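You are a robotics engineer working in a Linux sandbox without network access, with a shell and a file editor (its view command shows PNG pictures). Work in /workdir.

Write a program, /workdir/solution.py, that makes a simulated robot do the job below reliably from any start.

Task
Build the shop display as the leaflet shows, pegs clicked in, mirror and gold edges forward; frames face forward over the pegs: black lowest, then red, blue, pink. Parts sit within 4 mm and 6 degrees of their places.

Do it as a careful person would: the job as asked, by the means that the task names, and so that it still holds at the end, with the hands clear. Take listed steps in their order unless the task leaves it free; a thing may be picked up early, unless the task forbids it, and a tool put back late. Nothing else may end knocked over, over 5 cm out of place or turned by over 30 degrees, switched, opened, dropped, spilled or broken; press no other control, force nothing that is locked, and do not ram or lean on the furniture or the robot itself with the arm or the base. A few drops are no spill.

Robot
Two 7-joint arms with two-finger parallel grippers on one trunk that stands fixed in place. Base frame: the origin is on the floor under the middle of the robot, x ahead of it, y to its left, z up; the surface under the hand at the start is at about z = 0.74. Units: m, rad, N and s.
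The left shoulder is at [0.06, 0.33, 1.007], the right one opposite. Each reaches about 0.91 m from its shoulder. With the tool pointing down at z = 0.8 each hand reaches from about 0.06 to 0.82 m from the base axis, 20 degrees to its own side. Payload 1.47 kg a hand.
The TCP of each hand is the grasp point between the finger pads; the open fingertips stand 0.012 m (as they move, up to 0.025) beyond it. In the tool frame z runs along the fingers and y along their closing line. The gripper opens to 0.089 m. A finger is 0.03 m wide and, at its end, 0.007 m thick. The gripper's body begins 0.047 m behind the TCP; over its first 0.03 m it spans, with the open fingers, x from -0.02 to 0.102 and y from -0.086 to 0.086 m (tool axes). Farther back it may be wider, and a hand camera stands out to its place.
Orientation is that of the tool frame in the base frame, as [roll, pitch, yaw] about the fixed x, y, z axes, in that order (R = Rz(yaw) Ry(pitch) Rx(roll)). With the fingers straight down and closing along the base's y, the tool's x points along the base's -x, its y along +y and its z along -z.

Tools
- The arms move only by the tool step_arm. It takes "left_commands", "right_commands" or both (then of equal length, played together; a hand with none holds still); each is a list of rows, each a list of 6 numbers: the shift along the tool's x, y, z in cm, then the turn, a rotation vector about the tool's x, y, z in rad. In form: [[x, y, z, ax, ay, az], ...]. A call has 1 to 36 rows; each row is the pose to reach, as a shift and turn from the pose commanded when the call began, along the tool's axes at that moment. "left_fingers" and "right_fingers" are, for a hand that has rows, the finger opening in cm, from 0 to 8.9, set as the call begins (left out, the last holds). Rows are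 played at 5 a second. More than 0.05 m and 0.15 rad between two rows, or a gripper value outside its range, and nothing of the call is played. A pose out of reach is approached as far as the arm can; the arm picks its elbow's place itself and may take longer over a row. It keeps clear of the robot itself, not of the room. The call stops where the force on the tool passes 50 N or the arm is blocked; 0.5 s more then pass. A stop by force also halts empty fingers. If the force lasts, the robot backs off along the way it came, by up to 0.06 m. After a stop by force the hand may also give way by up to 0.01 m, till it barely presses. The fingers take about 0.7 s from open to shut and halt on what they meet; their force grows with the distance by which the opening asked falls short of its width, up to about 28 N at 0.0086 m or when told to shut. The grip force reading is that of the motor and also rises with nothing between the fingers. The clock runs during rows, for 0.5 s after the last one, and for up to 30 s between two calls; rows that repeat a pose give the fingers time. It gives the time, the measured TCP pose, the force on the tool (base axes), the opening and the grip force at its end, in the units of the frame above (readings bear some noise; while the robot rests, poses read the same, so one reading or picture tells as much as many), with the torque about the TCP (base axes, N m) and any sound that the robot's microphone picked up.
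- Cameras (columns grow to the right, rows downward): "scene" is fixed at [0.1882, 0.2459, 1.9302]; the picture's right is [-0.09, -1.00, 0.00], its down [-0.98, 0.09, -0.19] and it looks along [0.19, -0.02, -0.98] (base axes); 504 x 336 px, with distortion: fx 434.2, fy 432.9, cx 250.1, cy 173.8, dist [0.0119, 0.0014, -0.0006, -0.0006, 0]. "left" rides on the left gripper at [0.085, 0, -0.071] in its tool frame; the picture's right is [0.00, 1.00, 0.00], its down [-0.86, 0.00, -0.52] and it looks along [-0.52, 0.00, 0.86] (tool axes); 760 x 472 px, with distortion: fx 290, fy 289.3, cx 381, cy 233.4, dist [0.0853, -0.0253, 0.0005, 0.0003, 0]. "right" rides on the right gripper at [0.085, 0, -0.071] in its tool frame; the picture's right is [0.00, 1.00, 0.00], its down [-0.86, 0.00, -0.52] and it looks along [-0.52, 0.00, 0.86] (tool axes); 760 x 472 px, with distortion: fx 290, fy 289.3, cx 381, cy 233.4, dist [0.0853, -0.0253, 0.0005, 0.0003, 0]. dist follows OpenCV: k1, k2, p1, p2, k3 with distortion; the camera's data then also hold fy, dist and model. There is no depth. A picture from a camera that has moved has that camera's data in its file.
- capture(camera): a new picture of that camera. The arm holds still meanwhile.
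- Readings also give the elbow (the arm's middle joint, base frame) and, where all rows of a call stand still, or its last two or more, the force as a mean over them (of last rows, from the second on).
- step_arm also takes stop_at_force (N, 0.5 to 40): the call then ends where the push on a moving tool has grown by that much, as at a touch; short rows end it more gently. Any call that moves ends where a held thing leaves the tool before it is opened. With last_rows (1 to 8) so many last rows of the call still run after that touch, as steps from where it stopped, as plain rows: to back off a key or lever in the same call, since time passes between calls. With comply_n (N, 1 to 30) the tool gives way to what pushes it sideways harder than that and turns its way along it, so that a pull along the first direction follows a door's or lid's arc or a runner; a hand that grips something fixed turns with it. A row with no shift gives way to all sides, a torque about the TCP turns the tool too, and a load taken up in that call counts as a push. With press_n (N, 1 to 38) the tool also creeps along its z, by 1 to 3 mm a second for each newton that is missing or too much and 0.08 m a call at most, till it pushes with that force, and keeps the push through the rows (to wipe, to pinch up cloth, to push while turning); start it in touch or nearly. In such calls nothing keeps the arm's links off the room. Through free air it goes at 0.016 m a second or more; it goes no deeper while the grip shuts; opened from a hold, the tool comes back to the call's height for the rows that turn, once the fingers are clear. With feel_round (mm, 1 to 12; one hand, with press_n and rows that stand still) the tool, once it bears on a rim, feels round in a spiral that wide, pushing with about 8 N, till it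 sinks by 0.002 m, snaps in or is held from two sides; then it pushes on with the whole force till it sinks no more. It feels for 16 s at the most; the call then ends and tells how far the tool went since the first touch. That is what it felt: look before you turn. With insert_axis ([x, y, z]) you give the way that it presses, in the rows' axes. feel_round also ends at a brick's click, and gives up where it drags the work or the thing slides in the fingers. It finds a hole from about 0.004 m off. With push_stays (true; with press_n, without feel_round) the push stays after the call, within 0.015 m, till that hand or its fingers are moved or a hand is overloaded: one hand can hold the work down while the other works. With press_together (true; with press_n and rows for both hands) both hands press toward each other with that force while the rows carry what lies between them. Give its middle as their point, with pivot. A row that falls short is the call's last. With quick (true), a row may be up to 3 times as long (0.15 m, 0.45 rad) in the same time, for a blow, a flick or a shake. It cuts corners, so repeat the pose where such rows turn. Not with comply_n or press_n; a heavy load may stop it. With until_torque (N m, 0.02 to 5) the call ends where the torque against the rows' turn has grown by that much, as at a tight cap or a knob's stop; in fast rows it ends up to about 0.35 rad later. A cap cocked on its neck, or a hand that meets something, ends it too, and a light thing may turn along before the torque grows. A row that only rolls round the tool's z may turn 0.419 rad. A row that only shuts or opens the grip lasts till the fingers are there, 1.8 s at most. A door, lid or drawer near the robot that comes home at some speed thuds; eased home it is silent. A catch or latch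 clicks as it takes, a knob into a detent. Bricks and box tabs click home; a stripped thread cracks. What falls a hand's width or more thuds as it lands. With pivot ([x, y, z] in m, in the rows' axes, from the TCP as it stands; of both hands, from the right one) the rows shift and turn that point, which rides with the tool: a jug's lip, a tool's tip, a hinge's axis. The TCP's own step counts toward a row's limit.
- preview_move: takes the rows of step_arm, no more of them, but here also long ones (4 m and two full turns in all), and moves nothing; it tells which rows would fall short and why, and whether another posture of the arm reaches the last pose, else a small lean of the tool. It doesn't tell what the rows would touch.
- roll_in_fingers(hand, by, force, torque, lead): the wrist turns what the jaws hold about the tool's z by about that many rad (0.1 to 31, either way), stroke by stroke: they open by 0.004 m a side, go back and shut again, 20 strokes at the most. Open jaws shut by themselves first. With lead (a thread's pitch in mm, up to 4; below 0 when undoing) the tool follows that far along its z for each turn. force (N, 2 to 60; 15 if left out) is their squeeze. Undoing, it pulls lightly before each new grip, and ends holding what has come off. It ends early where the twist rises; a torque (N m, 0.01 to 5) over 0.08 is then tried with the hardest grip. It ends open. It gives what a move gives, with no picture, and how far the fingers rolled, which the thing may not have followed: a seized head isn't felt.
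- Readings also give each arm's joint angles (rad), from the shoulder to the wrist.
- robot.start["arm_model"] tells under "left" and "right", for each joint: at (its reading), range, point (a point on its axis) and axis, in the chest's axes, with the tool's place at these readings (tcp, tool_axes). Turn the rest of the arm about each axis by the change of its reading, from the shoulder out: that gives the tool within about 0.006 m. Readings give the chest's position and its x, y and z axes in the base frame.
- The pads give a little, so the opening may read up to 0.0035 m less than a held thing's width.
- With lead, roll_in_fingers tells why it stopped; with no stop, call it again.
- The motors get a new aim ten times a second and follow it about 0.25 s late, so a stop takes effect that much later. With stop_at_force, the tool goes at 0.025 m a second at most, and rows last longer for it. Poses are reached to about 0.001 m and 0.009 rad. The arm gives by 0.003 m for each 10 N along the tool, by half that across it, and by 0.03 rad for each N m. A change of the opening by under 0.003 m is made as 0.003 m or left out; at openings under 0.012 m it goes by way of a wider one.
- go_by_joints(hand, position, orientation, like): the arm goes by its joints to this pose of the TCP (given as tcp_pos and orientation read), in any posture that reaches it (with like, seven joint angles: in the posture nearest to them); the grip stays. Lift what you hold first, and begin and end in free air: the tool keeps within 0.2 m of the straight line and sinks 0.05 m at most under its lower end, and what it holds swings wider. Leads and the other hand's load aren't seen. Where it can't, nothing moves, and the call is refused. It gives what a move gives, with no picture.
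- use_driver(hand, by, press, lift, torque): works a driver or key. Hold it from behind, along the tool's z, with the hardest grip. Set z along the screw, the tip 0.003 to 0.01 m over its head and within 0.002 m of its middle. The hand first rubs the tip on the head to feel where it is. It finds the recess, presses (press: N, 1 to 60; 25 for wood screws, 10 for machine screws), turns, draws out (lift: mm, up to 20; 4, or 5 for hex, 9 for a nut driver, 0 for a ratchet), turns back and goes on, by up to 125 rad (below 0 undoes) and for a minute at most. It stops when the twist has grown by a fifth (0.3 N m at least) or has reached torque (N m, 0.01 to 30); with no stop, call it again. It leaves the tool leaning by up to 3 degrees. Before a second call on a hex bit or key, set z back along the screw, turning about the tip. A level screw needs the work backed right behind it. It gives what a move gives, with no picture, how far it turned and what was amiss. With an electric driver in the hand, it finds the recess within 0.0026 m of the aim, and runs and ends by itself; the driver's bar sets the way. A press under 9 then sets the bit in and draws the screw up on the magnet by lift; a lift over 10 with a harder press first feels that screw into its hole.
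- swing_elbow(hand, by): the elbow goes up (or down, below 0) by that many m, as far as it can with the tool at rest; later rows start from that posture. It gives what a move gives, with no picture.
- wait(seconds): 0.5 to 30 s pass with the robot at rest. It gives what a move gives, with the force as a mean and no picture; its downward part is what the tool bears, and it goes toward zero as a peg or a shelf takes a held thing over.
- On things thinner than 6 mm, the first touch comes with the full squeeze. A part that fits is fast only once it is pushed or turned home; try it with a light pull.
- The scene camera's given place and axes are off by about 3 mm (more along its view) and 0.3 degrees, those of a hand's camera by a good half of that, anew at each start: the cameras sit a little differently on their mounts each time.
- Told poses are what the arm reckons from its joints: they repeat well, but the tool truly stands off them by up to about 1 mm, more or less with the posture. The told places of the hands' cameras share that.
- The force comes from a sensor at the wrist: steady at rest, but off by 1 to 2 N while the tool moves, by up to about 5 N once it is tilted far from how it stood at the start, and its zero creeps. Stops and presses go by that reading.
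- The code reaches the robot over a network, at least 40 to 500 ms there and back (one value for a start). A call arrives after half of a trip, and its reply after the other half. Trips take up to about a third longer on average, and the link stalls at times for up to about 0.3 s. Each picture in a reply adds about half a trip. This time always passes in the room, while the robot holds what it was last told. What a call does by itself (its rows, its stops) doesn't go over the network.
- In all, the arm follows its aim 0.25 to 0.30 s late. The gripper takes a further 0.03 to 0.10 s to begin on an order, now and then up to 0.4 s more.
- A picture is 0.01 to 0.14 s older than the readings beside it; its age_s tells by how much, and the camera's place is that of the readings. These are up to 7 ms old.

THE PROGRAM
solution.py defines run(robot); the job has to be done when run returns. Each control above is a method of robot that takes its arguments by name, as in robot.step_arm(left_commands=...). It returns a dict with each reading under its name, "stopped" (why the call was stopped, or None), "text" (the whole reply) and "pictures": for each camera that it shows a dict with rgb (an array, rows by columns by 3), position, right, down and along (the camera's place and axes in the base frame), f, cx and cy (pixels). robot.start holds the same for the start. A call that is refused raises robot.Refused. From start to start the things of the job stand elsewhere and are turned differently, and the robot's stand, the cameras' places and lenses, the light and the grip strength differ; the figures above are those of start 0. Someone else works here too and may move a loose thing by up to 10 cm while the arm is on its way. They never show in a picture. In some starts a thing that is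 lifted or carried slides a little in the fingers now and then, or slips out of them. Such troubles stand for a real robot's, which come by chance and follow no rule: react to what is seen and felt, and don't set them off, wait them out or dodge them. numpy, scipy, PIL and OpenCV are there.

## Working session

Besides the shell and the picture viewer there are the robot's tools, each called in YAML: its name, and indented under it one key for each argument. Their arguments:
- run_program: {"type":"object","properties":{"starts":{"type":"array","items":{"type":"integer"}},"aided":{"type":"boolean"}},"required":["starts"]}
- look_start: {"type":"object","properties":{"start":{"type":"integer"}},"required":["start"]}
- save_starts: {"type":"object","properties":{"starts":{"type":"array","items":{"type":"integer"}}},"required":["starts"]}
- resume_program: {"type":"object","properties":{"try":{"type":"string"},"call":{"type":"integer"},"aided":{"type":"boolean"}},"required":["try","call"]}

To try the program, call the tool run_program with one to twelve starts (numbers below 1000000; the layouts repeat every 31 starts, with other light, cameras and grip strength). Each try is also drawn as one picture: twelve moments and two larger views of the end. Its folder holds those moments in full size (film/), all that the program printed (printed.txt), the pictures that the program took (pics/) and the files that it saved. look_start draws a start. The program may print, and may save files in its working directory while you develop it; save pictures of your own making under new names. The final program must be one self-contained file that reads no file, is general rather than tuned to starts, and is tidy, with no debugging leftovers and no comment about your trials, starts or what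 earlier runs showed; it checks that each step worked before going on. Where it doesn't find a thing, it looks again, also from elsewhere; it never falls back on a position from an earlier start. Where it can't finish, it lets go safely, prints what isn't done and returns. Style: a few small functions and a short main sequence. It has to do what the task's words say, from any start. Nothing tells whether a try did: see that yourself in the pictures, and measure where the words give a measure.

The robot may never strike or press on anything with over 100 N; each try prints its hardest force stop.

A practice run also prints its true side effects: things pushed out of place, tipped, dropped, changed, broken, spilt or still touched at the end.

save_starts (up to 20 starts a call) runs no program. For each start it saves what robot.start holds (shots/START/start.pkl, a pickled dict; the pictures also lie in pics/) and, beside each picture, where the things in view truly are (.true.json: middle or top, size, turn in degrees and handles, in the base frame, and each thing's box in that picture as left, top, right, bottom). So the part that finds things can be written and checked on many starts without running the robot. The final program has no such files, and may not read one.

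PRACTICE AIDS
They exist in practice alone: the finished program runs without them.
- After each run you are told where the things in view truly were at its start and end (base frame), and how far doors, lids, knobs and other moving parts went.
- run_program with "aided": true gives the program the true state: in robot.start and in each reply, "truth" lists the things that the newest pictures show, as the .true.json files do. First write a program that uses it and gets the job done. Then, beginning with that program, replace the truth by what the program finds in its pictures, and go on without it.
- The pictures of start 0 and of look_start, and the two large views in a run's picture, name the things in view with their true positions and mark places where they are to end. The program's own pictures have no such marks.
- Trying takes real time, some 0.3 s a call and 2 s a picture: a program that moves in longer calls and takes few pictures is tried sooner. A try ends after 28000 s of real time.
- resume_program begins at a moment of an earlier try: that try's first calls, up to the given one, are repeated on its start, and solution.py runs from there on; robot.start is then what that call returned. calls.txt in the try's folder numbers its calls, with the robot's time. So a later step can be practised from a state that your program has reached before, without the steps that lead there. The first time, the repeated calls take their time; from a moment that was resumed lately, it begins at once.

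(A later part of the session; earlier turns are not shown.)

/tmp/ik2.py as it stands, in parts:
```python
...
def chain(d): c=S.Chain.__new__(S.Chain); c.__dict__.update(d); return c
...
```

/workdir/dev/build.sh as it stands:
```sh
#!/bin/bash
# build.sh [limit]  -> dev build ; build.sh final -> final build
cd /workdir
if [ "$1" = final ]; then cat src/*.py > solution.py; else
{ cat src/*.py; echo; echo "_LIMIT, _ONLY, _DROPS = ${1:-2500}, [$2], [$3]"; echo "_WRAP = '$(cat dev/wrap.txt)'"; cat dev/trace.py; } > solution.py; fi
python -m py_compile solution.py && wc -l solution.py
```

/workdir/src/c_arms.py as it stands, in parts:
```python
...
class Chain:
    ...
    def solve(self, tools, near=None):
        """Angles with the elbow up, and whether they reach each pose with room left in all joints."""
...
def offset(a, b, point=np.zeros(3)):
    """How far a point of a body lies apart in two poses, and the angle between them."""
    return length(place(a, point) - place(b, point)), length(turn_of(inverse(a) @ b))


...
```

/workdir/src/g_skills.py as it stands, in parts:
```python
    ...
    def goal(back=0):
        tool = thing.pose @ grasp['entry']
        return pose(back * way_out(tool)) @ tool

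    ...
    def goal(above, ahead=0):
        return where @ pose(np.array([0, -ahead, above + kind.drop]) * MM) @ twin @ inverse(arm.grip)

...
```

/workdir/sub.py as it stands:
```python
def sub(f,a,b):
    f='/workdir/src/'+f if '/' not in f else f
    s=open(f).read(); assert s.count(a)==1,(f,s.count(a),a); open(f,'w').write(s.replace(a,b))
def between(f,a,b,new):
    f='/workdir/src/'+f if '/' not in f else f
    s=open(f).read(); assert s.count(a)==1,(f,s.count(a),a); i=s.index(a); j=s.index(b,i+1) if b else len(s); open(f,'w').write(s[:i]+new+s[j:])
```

```bash
cd /workdir && cat src/e_bench.py
```

```text
# ---------------------------------------------------------------- keeping track of the bench

BASES = moved(cylinder('white', 112, (0, 1100)), pose([(0.06, 0.33, 0), (0.06, -0.33, 0)])).ravel()
SEEN = 0.3  # The share of its edges from which a thing counts as seen.
STOCK = (  # Things that are looked for together, each with its place in the group (mm).
    [(KINDS['plinth'], (0, 0, 0))],
    [(Kind('mirror rack', MIRROR_RACK), (0, 0, 0)), (KINDS['mirror'], (0, 0, 4)), (KINDS['name plate'], (0, -72, 6))],
    [(Kind('panel rack', PANEL_RACK), (0, 0, 0)), *((KINDS['side panel'], (x, 0, 4)) for x in (-24, 24))],
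    [(Kind('rails', RAILS), (0, 0, 0)), *((KINDS['shelf'], (0, 78 * k - 117, 12)) for k in range(4))],
    [(Kind('leaflet', LEAFLET), (0, 0, 0))],
    [(Kind('carton', CARTON), (0, 0, 0))],
    [(Kind('dish', DISH, grasps=[pinches((0, 0, 10), across, -Z, 50, 6) for across in (X, Y)]), (0, 0, 0))])
SINGLES = ['header', *(f'{paint} frame' for paint in FRAMES), *['peg'] * 4]
IN_RACK = {'header': pose((0, 0, TABLE + 6 * MM)), 'peg': pose((0, 0, TABLE + 12 * MM))}


@functools.cache
def shape_of(*seats):
    return Shape(*(moved(seat.kind.shape.boxes, seat.at) for seat in seats))


class Bench:
    """The arms, the things as they were last seen, and the seats of the display."""

    def __init__(self, robot):
        self.arms = [Arm(robot, side) for side in ('left', 'right')]
        self.seats, self.things, self.outline, self.site = leaflet_seats(), [], None, None

    @property
    def plinth(self):
        return self.seats[0].thing

    @property
    def dish(self):
        return next(thing for thing in self.things if thing.kind.shape is DISH)

    def other(self, arm):
        return self.arms[arm is self.arms[0]]

    def built(self):
        return [seat for seat in self.seats if seat.thing]

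    def parts(self):
        return [thing for thing in self.things if any(thing.kind is seat.kind for seat in self.seats[1:])]

    def loose(self, kind=None):
        """The parts that are not in the display yet, of one kind or of all; those in sight and near come first."""
        seated = [seat.thing for seat in self.seats]
        things = [thing for thing in self.parts() if thing not in seated and kind in (None, thing.kind)]
        return sorted(things, key=lambda thing: (thing.lost, thing.pose[0, 3]))

    def boxes(self, *without):
        return joined(thing.boxes() for thing in self.things if thing not in without and not thing.missing)

    def obstacles(self, arm):
        return joined([TOP, BASES, self.boxes(*(each.held for each in self.arms)), self.other(arm).boxes()])

    def sighted(self, thing):
        """The shape by which a thing is seen, and the boxes of all else. The plinth is seen with what is built on it."""
        if thing is not self.plinth:
            return thing.kind.shape, self.boxes(thing)
        firm = [seat for seat in self.built() if seat.kind.push]
        return shape_of(*firm), self.boxes(*(seat.thing for seat in firm))

    def note(self, thing, where):
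        thing.pose, thing.lost, thing.missing = where, False, False
        if thing is self.plinth:
            for seat in self.built():
                seat.thing.pose = where @ seat.at
        else:
            thing.pose = max(where, lowered(thing), key=lambda each: each[2, 3])

    def enter(self, seat, thing):
        seat.thing, thing.pose, thing.lost = thing, self.plinth.pose @ seat.at, False

    def look(self, arm):
        other = self.other(arm)
        return arm.view(arm.picture(), arm.pose, [moved(gripper(other.width), other.pose)])

    def move(self, arm, goal, opening=None):
        """Takes a hand to a pose in free air. Its fingers narrow on the way, but widen only there."""
        change, path = 0 if opening is None else opening - arm.width, arm.route(goal, self.obstacles(arm))
        if path is None:
            raise NoWay(f'the {arm.side} hand found no way')
        if not arm.follow(path, opening if change < -MM else None):
            self.other(arm).heed(arm.robot.wait(seconds=0.5))
            self.other(arm).settle()
            raise NoWay(f'the {arm.side} hand was stopped on its way')
        if change > MM:
            arm.set_fingers(opening)

    def park(self, arm, rises=3):
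        """Takes an arm out of the way and puts its posture right. While it finds no way, it rises and straightens."""
        try:
            if not arm.parked():
                self.move(arm, arm.rest())
        except NoWay:
            if not rises:
                raise
            self.move(arm, raised(arm.aim, max(0.05, 1.05 - arm.aim[2, 3])))
            arm.straighten(self.obstacles(arm))
            self.park(arm, rises - 1)
        if arm.astray() > 0.5:
            arm.straighten(self.obstacles(arm))

    def travel(self, arm, goal, opening=None):
        """Moves a hand with the other one out of its way; if need be, from high above the goal or from its place of rest."""
        other = self.other(arm)
        try:
            if not other.held:
                self.park(other)
        except NoWay:
            self.park(arm)
            self.park(other)
        if arm.astray() > 1:
            arm.straighten(self.obstacles(arm))
        with contextlib.suppress(NoWay):
            return self.move(arm, goal, opening)
        with contextlib.suppress(NoWay):
            self.move(arm, raised(goal, max(0.08, 1.08 - goal[2, 3])), opening)
            arm.straighten(self.obstacles(arm))
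            return self.move(arm, goal, opening)
        self.park(arm)
        self.move(arm, goal, opening)


def overview(bench):
    """Views of the whole bench from high above it, by each empty hand; later ones are taken from other places."""
    views, first = [], bench.outline is None
    for arm, inner, outer in zip(bench.arms[::-1], (-0.03, 0.25), (-0.28, 0.55)):
        shots = []
        for x, y, outward in () if arm.held else ((0.42, outer, 0.4), (0.66, outer, 0.65), (0.66, inner, 0.65), (0.42, inner, 0.4)):
            aside = 0 if first else RANDOM.uniform(-0.12, 0.12)
            with contextlib.suppress(NoWay):
                bench.travel(arm, pointing_down(x, y + aside, 1.1, outward), 0.089)
                shots.append((arm.picture(), arm.pose))
        if first:
            arm.calibrate([picture for picture, _ in shots])
        views += [arm.view(*shot) for shot in shots]
    return views


def levelled(shape, where, rest, level=TABLE):
    """The pose nearest to this one in which a shape rests in this way on a top at this height."""
    up, drop = where[:3, :3] @ rest[2, :3], level - TABLE + (place(rest, shape.centre) - place(where, shape.centre))[2]
    return nudged(where, shape.centre, np.r_[drop * Z, unit(np.cross(up, Z)) * math.acos(min(1, up[2]))])


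def untwisted(shape, where):
    """Of the poses that look the same: a shelf's with its top up, a peg's with its y axis up or to the left."""
    if shape is SHELF and where[2, 2] < 0:
        return where @ turn_about(shape.centre, math.pi * Y)
    aim = (Z if abs(where[2, 2]) < 0.9 else Y) @ where[:3, :3]
    return where @ pose(turn=math.atan2(aim[0], aim[1]) * -Z) if shape is PEG else where


def settled(bench, thing, where):
    """The pose in which a thing lies exactly on the top below it, if it nearly does."""
    kind, where, centre = thing.kind, untwisted(thing.kind.shape, where), place(where, thing.kind.shape.centre)
    level = centre[2] - cast(centre, -Z[None], joined([TOP, bench.boxes(thing, *bench.loose())]))[0][0]
    flat = levelled(kind.shape, where, kind.resting[kind.nearest_rest(where)], max(level, TABLE))
    rise = (place(flat, kind.shape.centre) - centre)[2]
    return flat if offset(flat, where)[1] < 0.15 + 4.5 * MM / kind.shape.size and -10 * MM < rise < 5 * MM else where


def survey(bench, views):
    """Finds all things; those that don't show are marked as lost, to be looked for again."""
    bench.outline, bench.things = bench_outline(views), []

    def search(shape, resting, area):
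        play = Play(shape.size / 20, 0.2, MM, 0.004)
        found = find(shape, views, bench.boxes(), resting[None], play, lambda points: within(area, points) > 0.005)
        return replace(found, pose=levelled(shape, found.pose, resting))

    groups, best = {}, {}
    for enough in (0.6, 0.6, 0.5, SEEN, -1):
        for group in (group for group in STOCK if group[0][0].name not in groups):
            name, places = group[0][0].name, [pose(np.multiply(at, MM)) for _, at in group]
            shape = Shape(*(moved(kind.shape.boxes, at) for (kind, _), at in zip(group, places)))
            found = search(shape, pose(TABLE * Z), bench.outline)
            found = best[name] = max(found, best.get(name, found), key=lambda each: each.worth)
            if found.share * min(1, found.matched / 40) > enough:
                things = [Thing(kind, found.pose @ at, enough < 0) for (kind, _), at in zip(group, places)]
                groups[name], bench.things = things[0], bench.things + things
    bench.seats[0].thing, rack = groups['plinth'], groups['mirror rack']
    for name in SINGLES:
        thing, area = Thing(KINDS[name], None), cv2.convexHull(corners(rack.boxes())[0, :, :2].astype('f4'))[:, 0]
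        found = search(thing.kind.shape, thing.kind.resting[0], bench.outline)
        if name in IN_RACK:
            racked = search(thing.kind.shape, IN_RACK[name], area)
            found = racked if racked.share > SEEN and racked.worth > 0.5 * found.worth else found
        thing.pose, thing.lost = settled(bench, thing, found.pose), found.share < SEEN
        bench.things.append(thing)


def level_play(shape):
    return Play(3 * MM, 6 * MM / shape.size, 0.25 * MM, 0.3 * MM / shape.size)


def track(bench, thing, views, far=0.006, enough=SEEN):
    """Measures a thing again near its last place. It is lost if the views should show it there and don't."""
    shape, others = bench.sighted(thing)
    starts = [settled(bench, thing, thing.pose) if thing is bench.plinth else thing.pose]
    starts += [turned_round(shape, thing.pose)] * (thing.kind.name in SINGLES)
    found = refit(shape, views, others, starts, level_play(shape), Play(far, (0.028 / shape.size) ** 2 + far, 0, 0))
    if found.share > enough:
        bench.note(thing, untwisted(shape, found.pose))
    elif found.expected > 8 + 100 * shape.size:
        thing.lost = True


def track_held(bench, arm, aside=None):
    """Measures how the held thing sits between the pads, where it may have slid, and gives the views.

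    The other hand looks at it from aside as well if that is asked for or, unless it is declined, in doubt.
    It doesn't for a peg, which the fingers hide.
    """
    thing, views = arm.held, [bench.look(arm)]
    shape, wobble, others, expected = thing.kind.shape, thing.kind.wobble, bench.boxes(thing), arm.pose @ arm.grip
    slack = min(2.5 * MM, shape.size / 20)
    firm, free, roam = (Play(shift, turn, wobble * 0.04, wobble, arm.pose[:3, 1])
                        for shift, turn in ((0.3 * MM, 0.002), (slack, 0.015), (7 * MM, 0.05)))
    stayed, slid = (fit(shape, views, others, expected, play) for play in (firm, free))
    found = slid if slid.share > stayed.share + 0.04 else stayed
    apart, angle = offset(found.pose, expected, shape.centre)
    doubt = found.share < 1.5 * SEEN or apart > 1.3 * slack or angle > 0.08
    if shape is not PEG and (aside or aside is None and doubt):
        with contextlib.suppress(Trouble):
            views.append(look_at(bench, place(expected, shape.corners), 0.15 + shape.size / 2, views))
            found = refit(shape, views, others, [expected], replace(free, turn=0.04), roam)
            for roll in (0.2, -0.2, 0.4, -0.4, 0.6, -0.6) if found.share < 1.2 * SEEN else ():
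                askew = refit(shape, views, others, [expected @ turn_about(shape.centre, roll * X)], replace(free, turn=0.04), roam)
                found = askew if askew.worth > 1.4 * found.worth else found
            bench.park(bench.other(arm))
    if found.share > SEEN:
        thing.pose, arm.grip = found.pose, inverse(arm.pose) @ found.pose
    return views


def look_at(bench, points, distance, earlier):
    """A view of these points from a side that shows them and that the earlier views were not taken from."""
    centre, count, choices = points.mean(0), 300, []
    points = RANDOM.permutation(points)[:24]
    sizes, axes = np.linalg.svd(points - centre)[1:]
    faces = unit(1 / (sizes + MM))[:, None] * axes
    turns = random_turns(count, 0.75)
    sights = np.outer(distance + 0.14 * RANDOM.random(count) ** 3, unit(Z - 0.15 * Y))
    for arm in (arm for arm in bench.arms if not arm.held):
        other = bench.other(arm)
        obstacles = joined([TOP, BASES, bench.boxes(), *[other.boxes()] * bool(other.held)])
        tools = pose(centre - place(turns @ arm.mount, sights[:, None])[:, 0]) @ turns
        (joints, reached), eyes = arm.chain.solve(tools), place(tools, arm.mount[:3, 3])
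        reached &= (clearance(arm.bodies(joints), obstacles) > 0.029) & (tools[:, 0, 3] > 0.24)
        for tool, angles, eye, cost in zip(tools[reached], joints[reached], eyes[reached], strain(joints[reached])):
            way, far = unit(eye - centre), length(eye - centre)
            hidden = cast(eye, points - eye, obstacles)[0] < 1 - 0.025 / far
            hidden = np.mean(hidden | (cast(eye, points - eye, moved(gripper(other.width), other.pose))[0] < bool(other.held)))
            alike = sum(max(0, 0.9 - length(way - unit(view.camera[:3, 3] - centre))) for view in earlier)
            cost += 0.4 * (np.abs(angles - arm.joints).max() + 3 * arm.parked()) + 3 * far / distance
            choices.append((cost + 6 * hidden + 5 * alike + 2 * abs(way[2] - 0.8) - 4 * length(faces @ way), arm, tool))
    for _, arm, tool in sorted(choices, key=lambda choice: choice[0])[:4]:
        with contextlib.suppress(NoWay):
            bench.travel(arm, tool)
            return bench.look(arm)
    raise Trouble('no place to look from')


def look_round(bench, points, distance, count=2):
    views = []
    for _ in range(count):
        views.append(look_at(bench, points, distance, views))
    return views


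def bearers(boxes):
    """The bench and those of these boxes that are wide enough for something to lie on."""
    return joined([TOP, boxes[np.where(np.abs(boxes['pose'][:, 2, :3]) < 0.5, boxes['half'], 1).min(1) > 5 * MM]])


def tumbled(kind, tops):
    """Ways in which a dropped thing may lie on these boxes: flat, or askew against something."""
    count = 600
    askew = RANDOM.random((count, 1)) < 0.4
    poses = pose(turn=RANDOM.normal(size=(count, 3)) * 0.5 * askew) @ RANDOM.choice(np.r_[kind.resting, [np.eye(4)]], count)
    levels = np.where(RANDOM.random(count) < 0.5, TABLE, RANDOM.choice(corners(tops)[..., 2].max(1), count))
    return pose(np.outer(levels - place(poses, kind.shape.corners)[..., 2].min(1), Z)) @ poses


def face_pairs(shape, where, pairs, views, others):
    """For each view of a flat part's face: how much that is its front, and its colours at those pairs of points that show."""
    for view in views:
        eye = view.camera[:3, 3]
        front = unit(place(where, shape.centre) - eye) @ where[:3, 1]
        points = place(where if front > 0 else turned_round(shape, where), pairs)
        pixels, free = view.project(points)[0], cast(eye, points.reshape(-1, 3) - eye, joined([others, view.robot_boxes]))[0] > 0.98
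        shown = (free.reshape(-1, 2) & (sample(view.valid, pixels) > 0)).all(1)
        if abs(front) > 0.3 and shown.mean() > 0.6:
            yield front, sample(view.rgb, pixels)[shown].astype(float)


def right_way_up(kind, where, views, others):
    """The pose of a sign or that pose upside down, whichever has less print on the sign's blank patch."""
    across, up = (grid.ravel() for grid in np.meshgrid(*(np.linspace(*span, 16) * MM for span in kind.blank)))
    patch, over = np.c_[across, np.full_like(up, kind.shape.corners[:, 1].min()), up], turn_about(kind.shape.centre, math.pi * Y)
    faces = face_pairs(kind.shape, where, np.stack([patch, place(over, patch)], 1), views, others)
    return where @ over if sum(abs(front) * colours.min(2).std(0) @ (1, -1) for front, colours in faces) > 0 else where


def glass_side(where, views, others):
    """The pose of the mirror or that pose turned round, going by whether the rim of the glass shows on the face in view."""
    rim = MIRROR.edges[MIRROR.edges['paint'] == 'glass']
    pairs, against = rim['at'][:, None] + rim['out'][:, None] * np.outer((-3 * MM, 3 * MM), (1, 0, 1)), 0
    for front, colours in face_pairs(MIRROR, where, pairs, views, others):
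        contrast = length(colours[:, 0] - colours[:, 1]) / length(colours[:, 1] + 10)
        against += front * (0.055 - min(0.12, np.percentile(contrast, 30)))
    return turned_round(MIRROR, where) if against > 0.01 else where


def measure(bench, thing, guess, views):
    """The fit of a part that may lie anyhow. It is taken to lie flat on something unless the views speak against that."""
    kind, shape, others = thing.kind, thing.kind.shape, bench.boxes(thing)
    play, roam = Play(4 * MM, 8 * MM / shape.size, 6 * MM, 6 * MM / shape.size), Play(6 * MM, (0.028 / shape.size) ** 2, 3 * MM, 0.1)
    found = refit(shape, views, others, [guess, turned_round(shape, guess)], play, roam)
    where, tops = untwisted(shape, found.pose), bearers(others)
    found.pose = where
    for level in corners(tops[clearance(tops[:, None], moved(kind.hull, where)) < 0.008])[..., 2].max(1):
        flat = levelled(shape, where, kind.resting[kind.nearest_rest(where)], level)
        if np.less(offset(flat, where, shape.centre), (0.009, 0.12 + 1.5 * roam.turn)).all():
            flat = refit(shape, views, others, [flat, turned_round(shape, flat)], level_play(shape), replace(roam, lift=0, tilt=0))
            found = replace(flat, pose=untwisted(shape, flat.pose)) if flat.worth > 0.8 * found.worth else found
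    if kind.blank:
        found.pose = right_way_up(kind, found.pose, views, others)
    if shape is MIRROR:
        found.pose = glass_side(found.pose, views, others)
    return found


def search_round(bench, thing, views, radius, wrong):
    """The best fit of a lost thing so near its last place, as it stood or else tumbled, but not at the wrong places."""
    (shape, others), last = bench.sighted(thing), thing.centre()
    tops = bearers(others)
    tops = tops[clearance(tops[:, None], moved(box('grey', 0, 0, 1000), pose(last)), radius) < radius]

    def inside(points):
        gaps = clearance(moved(box('grey', 0, 0, 0), pose(points)), joined([TOP, others]), shape.size / 2)
        apart = length(points[:, None] - np.reshape(wrong, (-1, 3))).min(1, initial=1)
        near = (length((points - last)[:, :2]) < radius) & (within(bench.outline, points) > 0)
        return near & (apart > 0.02) & (gaps > -2 * MM) & (gaps < shape.size / 2.01)

    level, free = Play(shape.size / 20, 0.2, MM, 0.004), Play(shape.size / 20, 0.2, 0.005, 0.3)
    fits = [fit(shape, views, others, thing.pose, level), find(shape, views, others, thing.pose[None], level, inside)]
    if thing is not bench.plinth:
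        landed = raised(lowered(thing), 1 - cast(np.r_[last[:2], TABLE + 1], -Z[None], tops)[0][0])
        fits += [refit(shape, views, others, [landed], free, Play(spread, 0.3, 6 * MM, 0.3)) for spread in (0.01, 0.025)]
        fits += [find(shape, views, others, tumbled(thing.kind, tops), free, inside) for _ in range(3)]
        fits += [find(shape, views, others, None, Play(0.02, 0.4, 0.02, 0.4), inside) for _ in range(5)]
    return max(fits, key=lambda found: found.worth * inside(place(found.pose[None], shape.centre))[0])


def pin_down(bench, thing, views, radius, wrong):
    """Searches the views for a lost thing and makes sure of it from nearby. Tells whether it is found."""
    shape, others = bench.sighted(thing)
    for _ in range(2):
        guess = search_round(bench, thing, views, radius, wrong)
        if guess.share < 0.6 * SEEN:
            break
        near = look_round(bench, place(guess.pose, shape.corners), 0.15 + shape.size / 2)
        found = fit(shape, near, others, guess.pose, level_play(shape)) if thing is bench.plinth else measure(bench, thing, guess.pose, near)
        if found.share > 1.2 * SEEN:
            bench.note(thing, found.pose)
            return True
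        views = views + near
        wrong += [place(guess.pose, shape.centre)] * bool(found.share < 0.6 * SEEN)
    return False


def seek(bench, thing):
    """Looks for a lost thing round its last place, and then all over the bench."""
    ground, wrong = np.r_[thing.centre()[:2], TABLE + 0.02] + SIGNS * (0.05, 0.05, 0), []
    for radius in (0.16, 2, 0.3, 2):
        with contextlib.suppress(Trouble):
            views = overview(bench) if radius > 1 else look_round(bench, ground, 0.2 + radius * 0.7)
            if pin_down(bench, thing, views, radius, wrong):
                return
    thing.missing = True
    raise Trouble(f'the {thing.kind.name} is nowhere to be seen')
```

```bash
cd /workdir && dev/build.sh 2300 && (time OMP_NUM_THREADS=1 timeout 500 python dev/dry.py 0 2>&1 | tail -8) ; cat dev/sv3.py | head -40; nproc
```

```text
2361 solution.py
 0 sid *2 go she *4 put H peg go H peg *2 go put H peg mir hea nam bla red blu pin go OK robot 827s pics 122 cpu 48s
import sys,os; sys.path.insert(0,'/workdir/dev')
from sv2 import *
os.chdir('/workdir')
for d in [d for a in sys.argv[1:] for d in sorted(glob.glob('runs/'+a))]:
    name=d.split('/')[-1]; s=int(name.split('start')[1])%31
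    class R: start=pickle.load(open(f'/workdir/shots/{s}/start.pkl','rb'))
    for tint in ((False,True) if os.environ.get('BOTH') else (True,)):
        r=Run(name); r.tint=tint; e=[e for e in r.ev if e['kind']=='find'][0]; V=[r.view(v) for v in e['views']]
        sh=[]; f0=S.find
        def f(*a): x=f0(*a); sh.append(x.share); return x
        S.find=f; S.RANDOM=np.random.default_rng(0); B=S.Bench(R); S.survey(B,V); S.find=f0; o=B.outline
        print(name,int(tint),f"x {o[:,0].min():.2f}..{o[:,0].max():.2f} y {o[:,1].min():.2f}..{o[:,1].max():.2f}",' '.join(f'{x*100:.0f}' for x in sh),report(s,B),flush=True)
2
real	0m53.952s
user	0m52.654s
sys	0m0.349s
```

```bash
cd /workdir && cat src/c_arms.py
```

```text
# ---------------------------------------------------------------- the arms

CURVE = np.array([[math.comb(5, k) * t ** k * (1 - t) ** (5 - k) for k in range(6)] for t in np.linspace(0, 1, 49)])


class Trouble(Exception):
    """A step has not worked."""


class NoWay(Trouble):
    """A hand can't get to a pose."""


class Chain:
    """The joints of one arm: where they put the tool, and which angles reach a pose."""
    EASY = np.array([1.1, -0.3, -0.7, 2.0, 0, 1.3, 0])
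    PULL = np.array([0, 0.15, 0.08, 0, 0.05, 0, 0])

    def __init__(self, model, chest):
        self.zero = np.array(model['at'])
        self.points, self.axes = place(chest, np.array(model['point'])), unit(model['axis'] @ chest[:3, :3].T)
        self.tool = chest @ pose(model['tcp'], turn_of(np.transpose(model['tool_axes'])))
        self.low, self.high = np.transpose(model['range']) + [[0.15], [-0.15]]
        self.low[3], self.low[6], self.high[6] = 0.5, self.low[6] + 0.07, self.high[6] - 0.07
        self.twists = np.zeros((7, 1, 4, 4))
        self.twists[:, 0, :3] = np.dstack([np.cross(np.eye(3), self.axes[:, None]), np.cross(self.points, self.axes)])

    def forward(self, joints):
        """The tool's pose, and a point and the axis of each joint."""
        angles = (joints - self.zero).T[..., None, None]
        turns = np.eye(4) + np.sin(angles) * self.twists + (1 - np.cos(angles)) * (self.twists @ self.twists)
        frames = np.stack(list(itertools.accumulate(turns, np.matmul)), 1)
        points, axes = (np.einsum('njab,jb->nja', frames[..., :3, :3], v) for v in (self.points, self.axes))
        return frames[:, -1] @ self.tool, points + frames[..., :3, 3], axes

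    def solve(self, tools, near=None):
        """Angles with the elbow up, and whether they reach each pose with room left in all joints."""
        joints = np.broadcast_to(self.EASY if near is None else near, (len(tools), 7)).copy()
        for stage in range(24):
            now, points, axes = self.forward(joints)
            errors = np.c_[(tools - now)[:, :3, 3], 0.3 * (tools - now)[:, :3, 2]]
            slopes = np.dstack([np.cross(axes, now[:, None, :3, 3] - points), 0.3 * np.cross(axes, now[:, None, :3, 2])])
            drift = self.PULL * (self.EASY - joints) * (near is None and stage < 16)
            left = errors[..., None] - slopes.swapaxes(1, 2) @ drift[..., None]
            steps = (slopes @ np.linalg.solve(slopes.swapaxes(1, 2) @ slopes + 4e-4 * np.eye(6), left))[..., 0] + drift
            steps /= np.maximum(1, np.abs(steps).max(1, keepdims=True) / 0.5)
            joints = np.clip(joints + steps, self.low, self.high)
        roll = np.arctan2((np.cross(now[:, :3, 0], tools[:, :3, 0]) * axes[:, 6]).sum(1), (now * tools)[:, :3, 0].sum(1))
        joints[:, 6] = (joints[:, 6] + roll + math.pi) % (2 * math.pi) - math.pi
        return joints, (length(errors) < 1.5 * MM) & (np.abs(joints[:, 6]) < self.high[6])

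    def track(self, joints, tools):
        """The angles that the robot gets to along a path, as it turns its joints by the least amounts."""
        trail = []
        for tool in tools:
            for _ in range(3):
                (now,), (points,), (axes,) = self.forward(joints[None])
                slopes = np.c_[np.cross(axes, now[:3, 3] - points), axes]
                error = np.r_[(tool - now)[:3, 3], turn_of(tool @ inverse(now))]
                joints = joints + slopes @ np.linalg.solve(slopes.T @ slopes + 1e-5 * np.eye(6), error)
            trail.append(joints)
        return np.array(trail)

    def overrun(self, trail, tools):
        """How much the joints fail these poses, and come nearer to the ends of their ranges than is safe or than at first."""
        beyond, missed = np.maximum(self.low - trail, trail - self.high) - 0.05, offset(self.forward(trail)[0], tools)[0] - MM
        return np.maximum(0, beyond - np.maximum(0, beyond[0] + 0.02)).max() + np.maximum(0, missed).sum()

    def links(self, joints, first=1):
        """Cubes along the arm from the elbow to the gripper, or from the upper arm on."""
        tools, points, _ = self.forward(joints)
        forearm = np.linspace(points[:, 3], points[:, 4], 5)
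        centres = np.stack([points[:, [1, 3]].mean(1), *forearm, place(tools, -0.25 * Z), place(tools, -0.19 * Z)], 1)
        cubes = np.tile(joined(box('white', half, half, half) for half in (60, 65, 60, 55, 50, 52, 45, 40)), (len(joints), 1))
        cubes['pose'][..., :3, 3] = centres
        return cubes[:, first:]


def strain(joints, bend=0.5):
    """A cost for a nearly stretched arm, and for a wrist that is less bent than this or near the end of its turn."""
    return np.maximum(0, np.c_[1 - joints[:, 3], bend - joints[:, 5], np.abs(joints[:, 6]) - 2.5]) @ (4, 3 * bend, 3)


def straight(start, end, step):
    turn = turn_of(inverse(start) @ end)
    count = math.ceil(max(length((end - start)[:3, 3]) / step, length(turn) / min(0.12, 4 * step), 1))
    shares = np.linspace(0, 1, count + 1)[1:, None]
    return pose(shares * (end - start)[:3, 3]) @ start @ pose(turn=shares * turn)


def offset(a, b, point=np.zeros(3)):
    """How far a point of a body lies apart in two poses, and the angle between them."""
    return length(place(a, point) - place(b, point)), length(turn_of(inverse(a) @ b))


class Arm:
    """One arm with its gripper and camera. Rows count from the commanded pose, which is kept as its aim."""
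    GIVE = np.array([0.2, 0.2, 0.45]) * MM  # For each newton along the tool's axes.

    def __init__(self, robot, side):
        self.robot, self.side, self.sign = robot, side, 1 if side == 'left' else -1
        start, picture = robot.start, robot.start['pictures'][side]
        self.chain = Chain(start['arm_model'][side], pose_of(*start['chest axes'], start['chest position']))
        self.read(start)
        self.aim, self.idle, self.gains, self.held, self.grip, self.clicks = self.pose, self.load, np.ones(3), None, None, 0
        self.mount = inverse(self.pose) @ pose_of(*(picture[key] for key in ('right', 'down', 'along', 'position')))

    def read(self, reply):
        at, angles, joints, self.width, force, moment = (reply[f'{self.side}_{name}'] for name in (
            'tcp_pos', 'orientation', 'joint angles', 'gripper_width', 'force', 'moment'))
        self.pose = pose(at, Rotation.from_euler('xyz', angles).as_rotvec())
        self.joints, self.load = np.array(joints), np.array([force, moment])

    def rest(self):
        """Where the hand waits: out of the way or, with a load, high over the bench. Its wrist turns no more than need be."""
        tool = pointing_down(0.45, 0.36 * self.sign, 1.2) if self.held else pointing_down(0.3, 0.62 * self.sign, 1.12)
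        return self.chain.forward(np.c_[self.chain.solve(tool[None])[0][:, :6], np.clip(self.joints[6], -2.4, 2.4)])[0][0]

    def parked(self):
        return offset(self.aim, self.rest())[0] < 0.02

    def hand(self):
        """The gripper and what it holds, in the tool frame."""
        load = [moved(self.held.kind.shape.boxes, self.grip)] if self.held else []
        return joined([gripper(self.width), *load])

    def bodies(self, joints):
        return np.hstack([moved(self.hand(), self.chain.forward(joints)[0]), self.chain.links(joints)])

    def boxes(self):
        return joined([moved(self.hand(), self.pose), self.chain.links(self.joints[None], 0)[0]])

    def astray(self):
        """How far the arm has worked itself from the posture that its moves are planned with; too far from 1 on."""
        elbows = self.chain.forward(np.r_[self.chain.solve(self.aim[None])[0], [self.joints]])[1][:, 3]
        return max(length(elbows[0] - elbows[1]) / 0.13, np.abs(self.joints[[0, 2]]).max() - 1.2)

    def straighten(self, obstacles):
        """Goes back to the planned posture with the hand where it is, if there is room for that."""
        (joints,), (reached,) = self.chain.solve(self.aim[None])
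        if reached and clearance(self.bodies(np.linspace(self.joints, joints, 12)), obstacles, 0.07).min() > 0.06:
            angles = Rotation.from_matrix(self.aim[:3, :3]).as_euler('xyz').tolist()
            with contextlib.suppress(self.robot.Refused):
                self.heed(self.robot.go_by_joints(hand=self.side, position=self.aim[:3, 3].tolist(), orientation=angles, like=joints.tolist()))
                self.settle()

    def play(self, poses, opening=None, **options):
        """Goes through the poses, and tells whether it was stopped short."""
        if opening is not None:
            options[f'{self.side}_fingers'] = 100 * np.clip(opening, 0, 0.089)
        for rows in np.array_split(poses, math.ceil(len(poses) / 36)):
            steps = inverse(self.aim) @ rows
            options[f'{self.side}_commands'] = np.c_[100 * steps[:, :3, 3], turn_of(steps)].tolist()
            try:
                reply = self.robot.step_arm(**options)
            except self.robot.Refused as refusal:
                raise NoWay(f'the {self.side} arm refused: {refusal}') from None
            self.read(reply)
            stopped, nearest = reply['stopped'] or 'out of reach' in reply['text'], rows[offset(rows, self.pose)[0].argmin()]
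            on_line = pose((self.pose - nearest)[:3, 3]) @ nearest
            self.aim = on_line if "row's line" in reply['text'] else self.pose if stopped else rows[-1]
            self.heed(reply)
            if stopped:
                return True
        return False

    def heed(self, reply):
        """Counts clicks and keeps up with the held thing. Raises Trouble if that has slipped out."""
        self.clicks += 'snap' in reply['text']
        self.read(self.robot.wait(seconds=1) if 'left the tool' in reply['text'] else reply)
        if self.held:
            thing, thing.pose = self.held, self.pose @ self.grip
            if self.width < 1.5 * MM:
                self.held, thing.fallen, thing.lost, thing.pose = None, True, True, lowered(thing)
                self.set_fingers(0.03)
                raise Trouble(f'the {thing.kind.name} slipped out of the fingers')

    def settle(self):
        """In free air: takes the load as idle, and the measured pose as the aim where the two have come apart."""
        apart, angle = offset(self.pose, self.aim)
        self.idle = self.load
        self.aim = self.pose if angle > 0.012 else pose((self.pose - self.aim)[:3, 3] * (apart > 2 * MM)) @ self.aim

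    def through(self, goals, step):
        return np.concatenate([straight(a, b, step) for a, b in zip([self.aim, *goals], goals)])

    def shift(self, by, step=0.015):
        self.play(self.through([pose(by) @ self.aim], step))

    def creep(self, goals, step, force):
        """Goes slowly from goal to goal, counting from the measured pose, and tells whether it has met that force."""
        return self.play(self.through(goals @ inverse(self.pose) @ self.aim, step), stop_at_force=force)

    def follow(self, path, opening):
        """Goes along a route and tells whether it got to the end. If it didn't, it goes back a little the way it came."""
        path = np.r_[self.through(path[:1], 0.04), path[1:]]
        trail, stopped = np.r_[[self.aim], path], self.play(path, opening)
        if stopped:
            done = sum(offset(trail, self.pose) * np.array([[1], [0.3]])).argmin()
            self.play(self.through(trail[max(done - 1, 0)::-1][:4], 0.045))
        self.settle()
        return not stopped

    def set_fingers(self, opening):
        self.play(np.array([self.aim] * 2), opening)

    def bear(self, force, rounds):
        """Presses down with a force, and with none sideways, until that is reached, something clicks or gives way."""
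        clicks, axes, start = self.clicks, self.aim[:3, :3], self.pose
        for _ in range(rounds):
            excess = (self.load - self.idle)[0] - force * Z
            if length(excess) > 1.5 + 0.1 * force and self.clicks == clicks and offset(self.pose, start)[0] < 4 * MM:
                self.shift(axes @ (self.GIVE * (excess @ axes)), 0.003)

    def feel_round(self, force):
        """Presses down and feels round for the opening."""
        if not self.play(np.array([self.aim] * 5), press_n=force, feel_round=3, insert_axis=(-self.aim[2, :3]).tolist()):
            self.bear(2, 2)
            self.aim = self.pose

    def route(self, goal, obstacles):
        """Poses along a curve to the goal that keeps clear of the obstacles and within the joints' ranges, or None.

        Ever higher arches are tried first. Then the best of them is bent at random, with less and less room demanded.
        """
        last, reached = self.chain.solve(goal[None])
        ends, ends_at = np.r_[[self.joints], last], np.array([self.aim, goal])
        guides, near, room = ends_at[[0, 0, 1, 1]], ends[[0, 0, 1, 1]], clearance(self.bodies(ends), obstacles)[:, None] - 2 * MM

        def lack(joints, ease):
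            path = self.chain.forward(joints)[0]
            away = np.array([sum(offset(path, end) * np.array([[1], [0.1]])) for end in ends_at])
            wanted = np.minimum(0.02 * ease, (room + 0.15 * ease * away).min(0))
            wayward = np.r_[min(0.2, *ends_at[:, 0, 3] - 0.02) - path[:, 0, 3], path[:, 2, 3] - max(1.33, *ends_at[:, 2, 3] + 0.02)]
            return np.maximum(0, np.r_[wanted - clearance(self.bodies(joints), obstacles), wayward]).sum(), away.min(0)

        heights = guides[:, 2, 3] - guides[:, 2, 3].min()
        arches = [np.outer(np.maximum(0, rise - heights), Z) for rise in (0, 0.03, 0.06, 0.1, 0.15, 0.2, 0.27)]
        least, best, checks = math.inf, None, 0
        for ease in np.linspace(1, 0.3, 150) if reached[0] else ():
            shifts = arches.pop(0) if arches else best + RANDOM.normal(size=(4, 3)) * 0.05 * (RANDOM.random((4, 1)) < 0.6)
            bends = np.c_[self.chain.solve(pose(np.clip(shifts, -0.2, 0.3)) @ guides, near)[0][:, :6], near[:, 6]]
            joints = CURVE @ np.r_[ends[:1], np.clip(bends, near - 1.2, near + 1.2), ends[1:]]
            short, away = lack(joints, ease)
            if not short and checks < 25:
                path, checks = np.r_[self.paced(joints, away), goal[None]], checks + 1
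                real = self.chain.track(self.joints, path)
                short = lack(real, 0.6 * ease)[0] + self.chain.overrun(real, path)
                if not short:
                    return path
            if short / ease < least:
                least, best = short / ease, shifts
        return None

    def paced(self, joints, away):
        """Poses along a path, as far apart as rows may be, but closer near its ends."""
        path = self.chain.forward(joints)[0]
        rows = (offset(path[:-1], path[1:]) / np.array([[0.044], [0.13]])).max(0)
        rows = np.r_[0, np.cumsum(rows * (1 + 1.5 * np.exp(-away[1:] / 0.03)))]
        marks = np.linspace(0, rows[-1], math.ceil(rows[-1]) + 2)[1:]
        return self.chain.forward(np.transpose([np.interp(marks, rows, angles) for angles in joints.T]))[0]

    def picture(self):
        return self.robot.capture(camera=self.side)['pictures'][self.side]

    def view(self, picture, tool, in_the_way=()):
        return View(picture, tool @ self.mount, joined([moved(gripper(self.width)[:-1], tool), *in_the_way]), self.gains)

    def calibrate(self, pictures):
        """Takes the camera's colours from the green top and its true mount from the open fingers."""
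        self.gains = colour_gains(pictures)
        self.mount = calibrated(self.mount, [View(picture, self.mount, joined([]), self.gains) for picture in pictures], self.width)


def raised(where, height):
    return pose(height * Z) @ where


def lowered(thing):
    """The pose of a thing if it went straight down to the bench."""
    return raised(thing.pose, TABLE - corners(thing.boxes())[..., 2].min())


def pointing_down(x, y, z, outward=0):
    return pose((x, y, z), -outward * Y) @ pose(turn=math.pi * X)


def random_turns(count, lean):
    """Turns of a tool that points down, rolled anyhow and leaning by up to about so much."""
    leans = np.clip(RANDOM.normal(size=(count, 3)) * (0.53, 0.53, 0), -1, 1) * lean
    return pose(turn=leans) @ pose(turn=np.outer(RANDOM.uniform(0, 2 * math.pi, count), Z)) @ pointing_down(0, 0, 0)
```

```bash
cd /workdir && cat > /tmp/e1.py <<'EOF'
from sub import *
sub('c_arms.py', '''        """
        last, reached = self.chain.solve(goal[None])
''', '''        """
        if np.less(offset(self.aim, goal), (0.005, 0.03)).all():
            return goal[None]
        last, reached = self.chain.solve(goal[None])
''')
EOF
PYTHONPATH=/workdir python /tmp/e1.py && dev/build.sh 2300 && (time OMP_NUM_THREADS=1 timeout 560 python dev/sv3.py '032_start96' '032_start109' '032_start97' '032_start115' 2>&1 | tail -8)
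```

```text
2363 solution.py
032_start96 1 x 0.44..1.12 y -0.55..0.84 73 78 70 70 78 44 60 43 61 43 44 87 36 54 59 74 64 66 0 61 0 72 0 70 0 
032_start109 1 x 0.44..1.12 y -0.55..0.84 73 75 63 68 73 45 62 47 45 45 76 77 59 60 70 61 71 0 70 0 62 0 48 0 
032_start97 1 x 0.28..1.01 y -0.44..0.94 72 76 75 78 61 41 62 41 41 41 86 87 61 68 63 77 75 0 73 0 68 0 70 0 
032_start115 1 x 0.28..1.01 y -0.55..0.84 74 72 73 69 73 52 61 51 52 85 79 49 56 61 64 58 51 57 51 67 51 68 0 
real	0m31.923s
user	0m30.898s
sys	0m0.346s
```

```bash
cd /workdir && python - <<'EOF'
used=set(range(31))|{32,36,37,39,40,43,47,48,49,50,*range(52,61),62,64,65,66,69,73,74,76,77,78,82,88,93,95,96,97,100,104,107,108,109,112,115,121}
print({l:[n for n in range(124,124+31*3) if n%31==l] for l in range(31)})
print(sorted(n%31 for n in (93,95,96,97,100,104,107,108,109,112,115,121)))
EOF
ls runs | sed 's/_start.*//' | sort -u | tail -5; df -h /workdir | tail -1
```

```text
{0: [124, 155, 186], 1: [125, 156, 187], 2: [126, 157, 188], 3: [127, 158, 189], 4: [128, 159, 190], 5: [129, 160, 191], 6: [130, 161, 192], 7: [131, 162, 193], 8: [132, 163, 194], 9: [133, 164, 195], 10: [134, 165, 196], 11: [135, 166, 197], 12: [136, 167, 198], 13: [137, 168, 199], 14: [138, 169, 200], 15: [139, 170, 201], 16: [140, 171, 202], 17: [141, 172, 203], 18: [142, 173, 204], 19: [143, 174, 205], 20: [144, 175, 206], 21: [145, 176, 207], 22: [146, 177, 208], 23: [147, 178, 209], 24: [148, 179, 210], 25: [149, 180, 211], 26: [150, 181, 212], 27: [151, 182, 213], 28: [152, 183, 214], 29: [153, 184, 215], 30: [154, 185, 216]}
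[0, 2, 3, 4, 7, 11, 14, 15, 16, 19, 22, 28]
028
029
030
031
032
/dev/vda        252G  5.4G   76G   7% /
```

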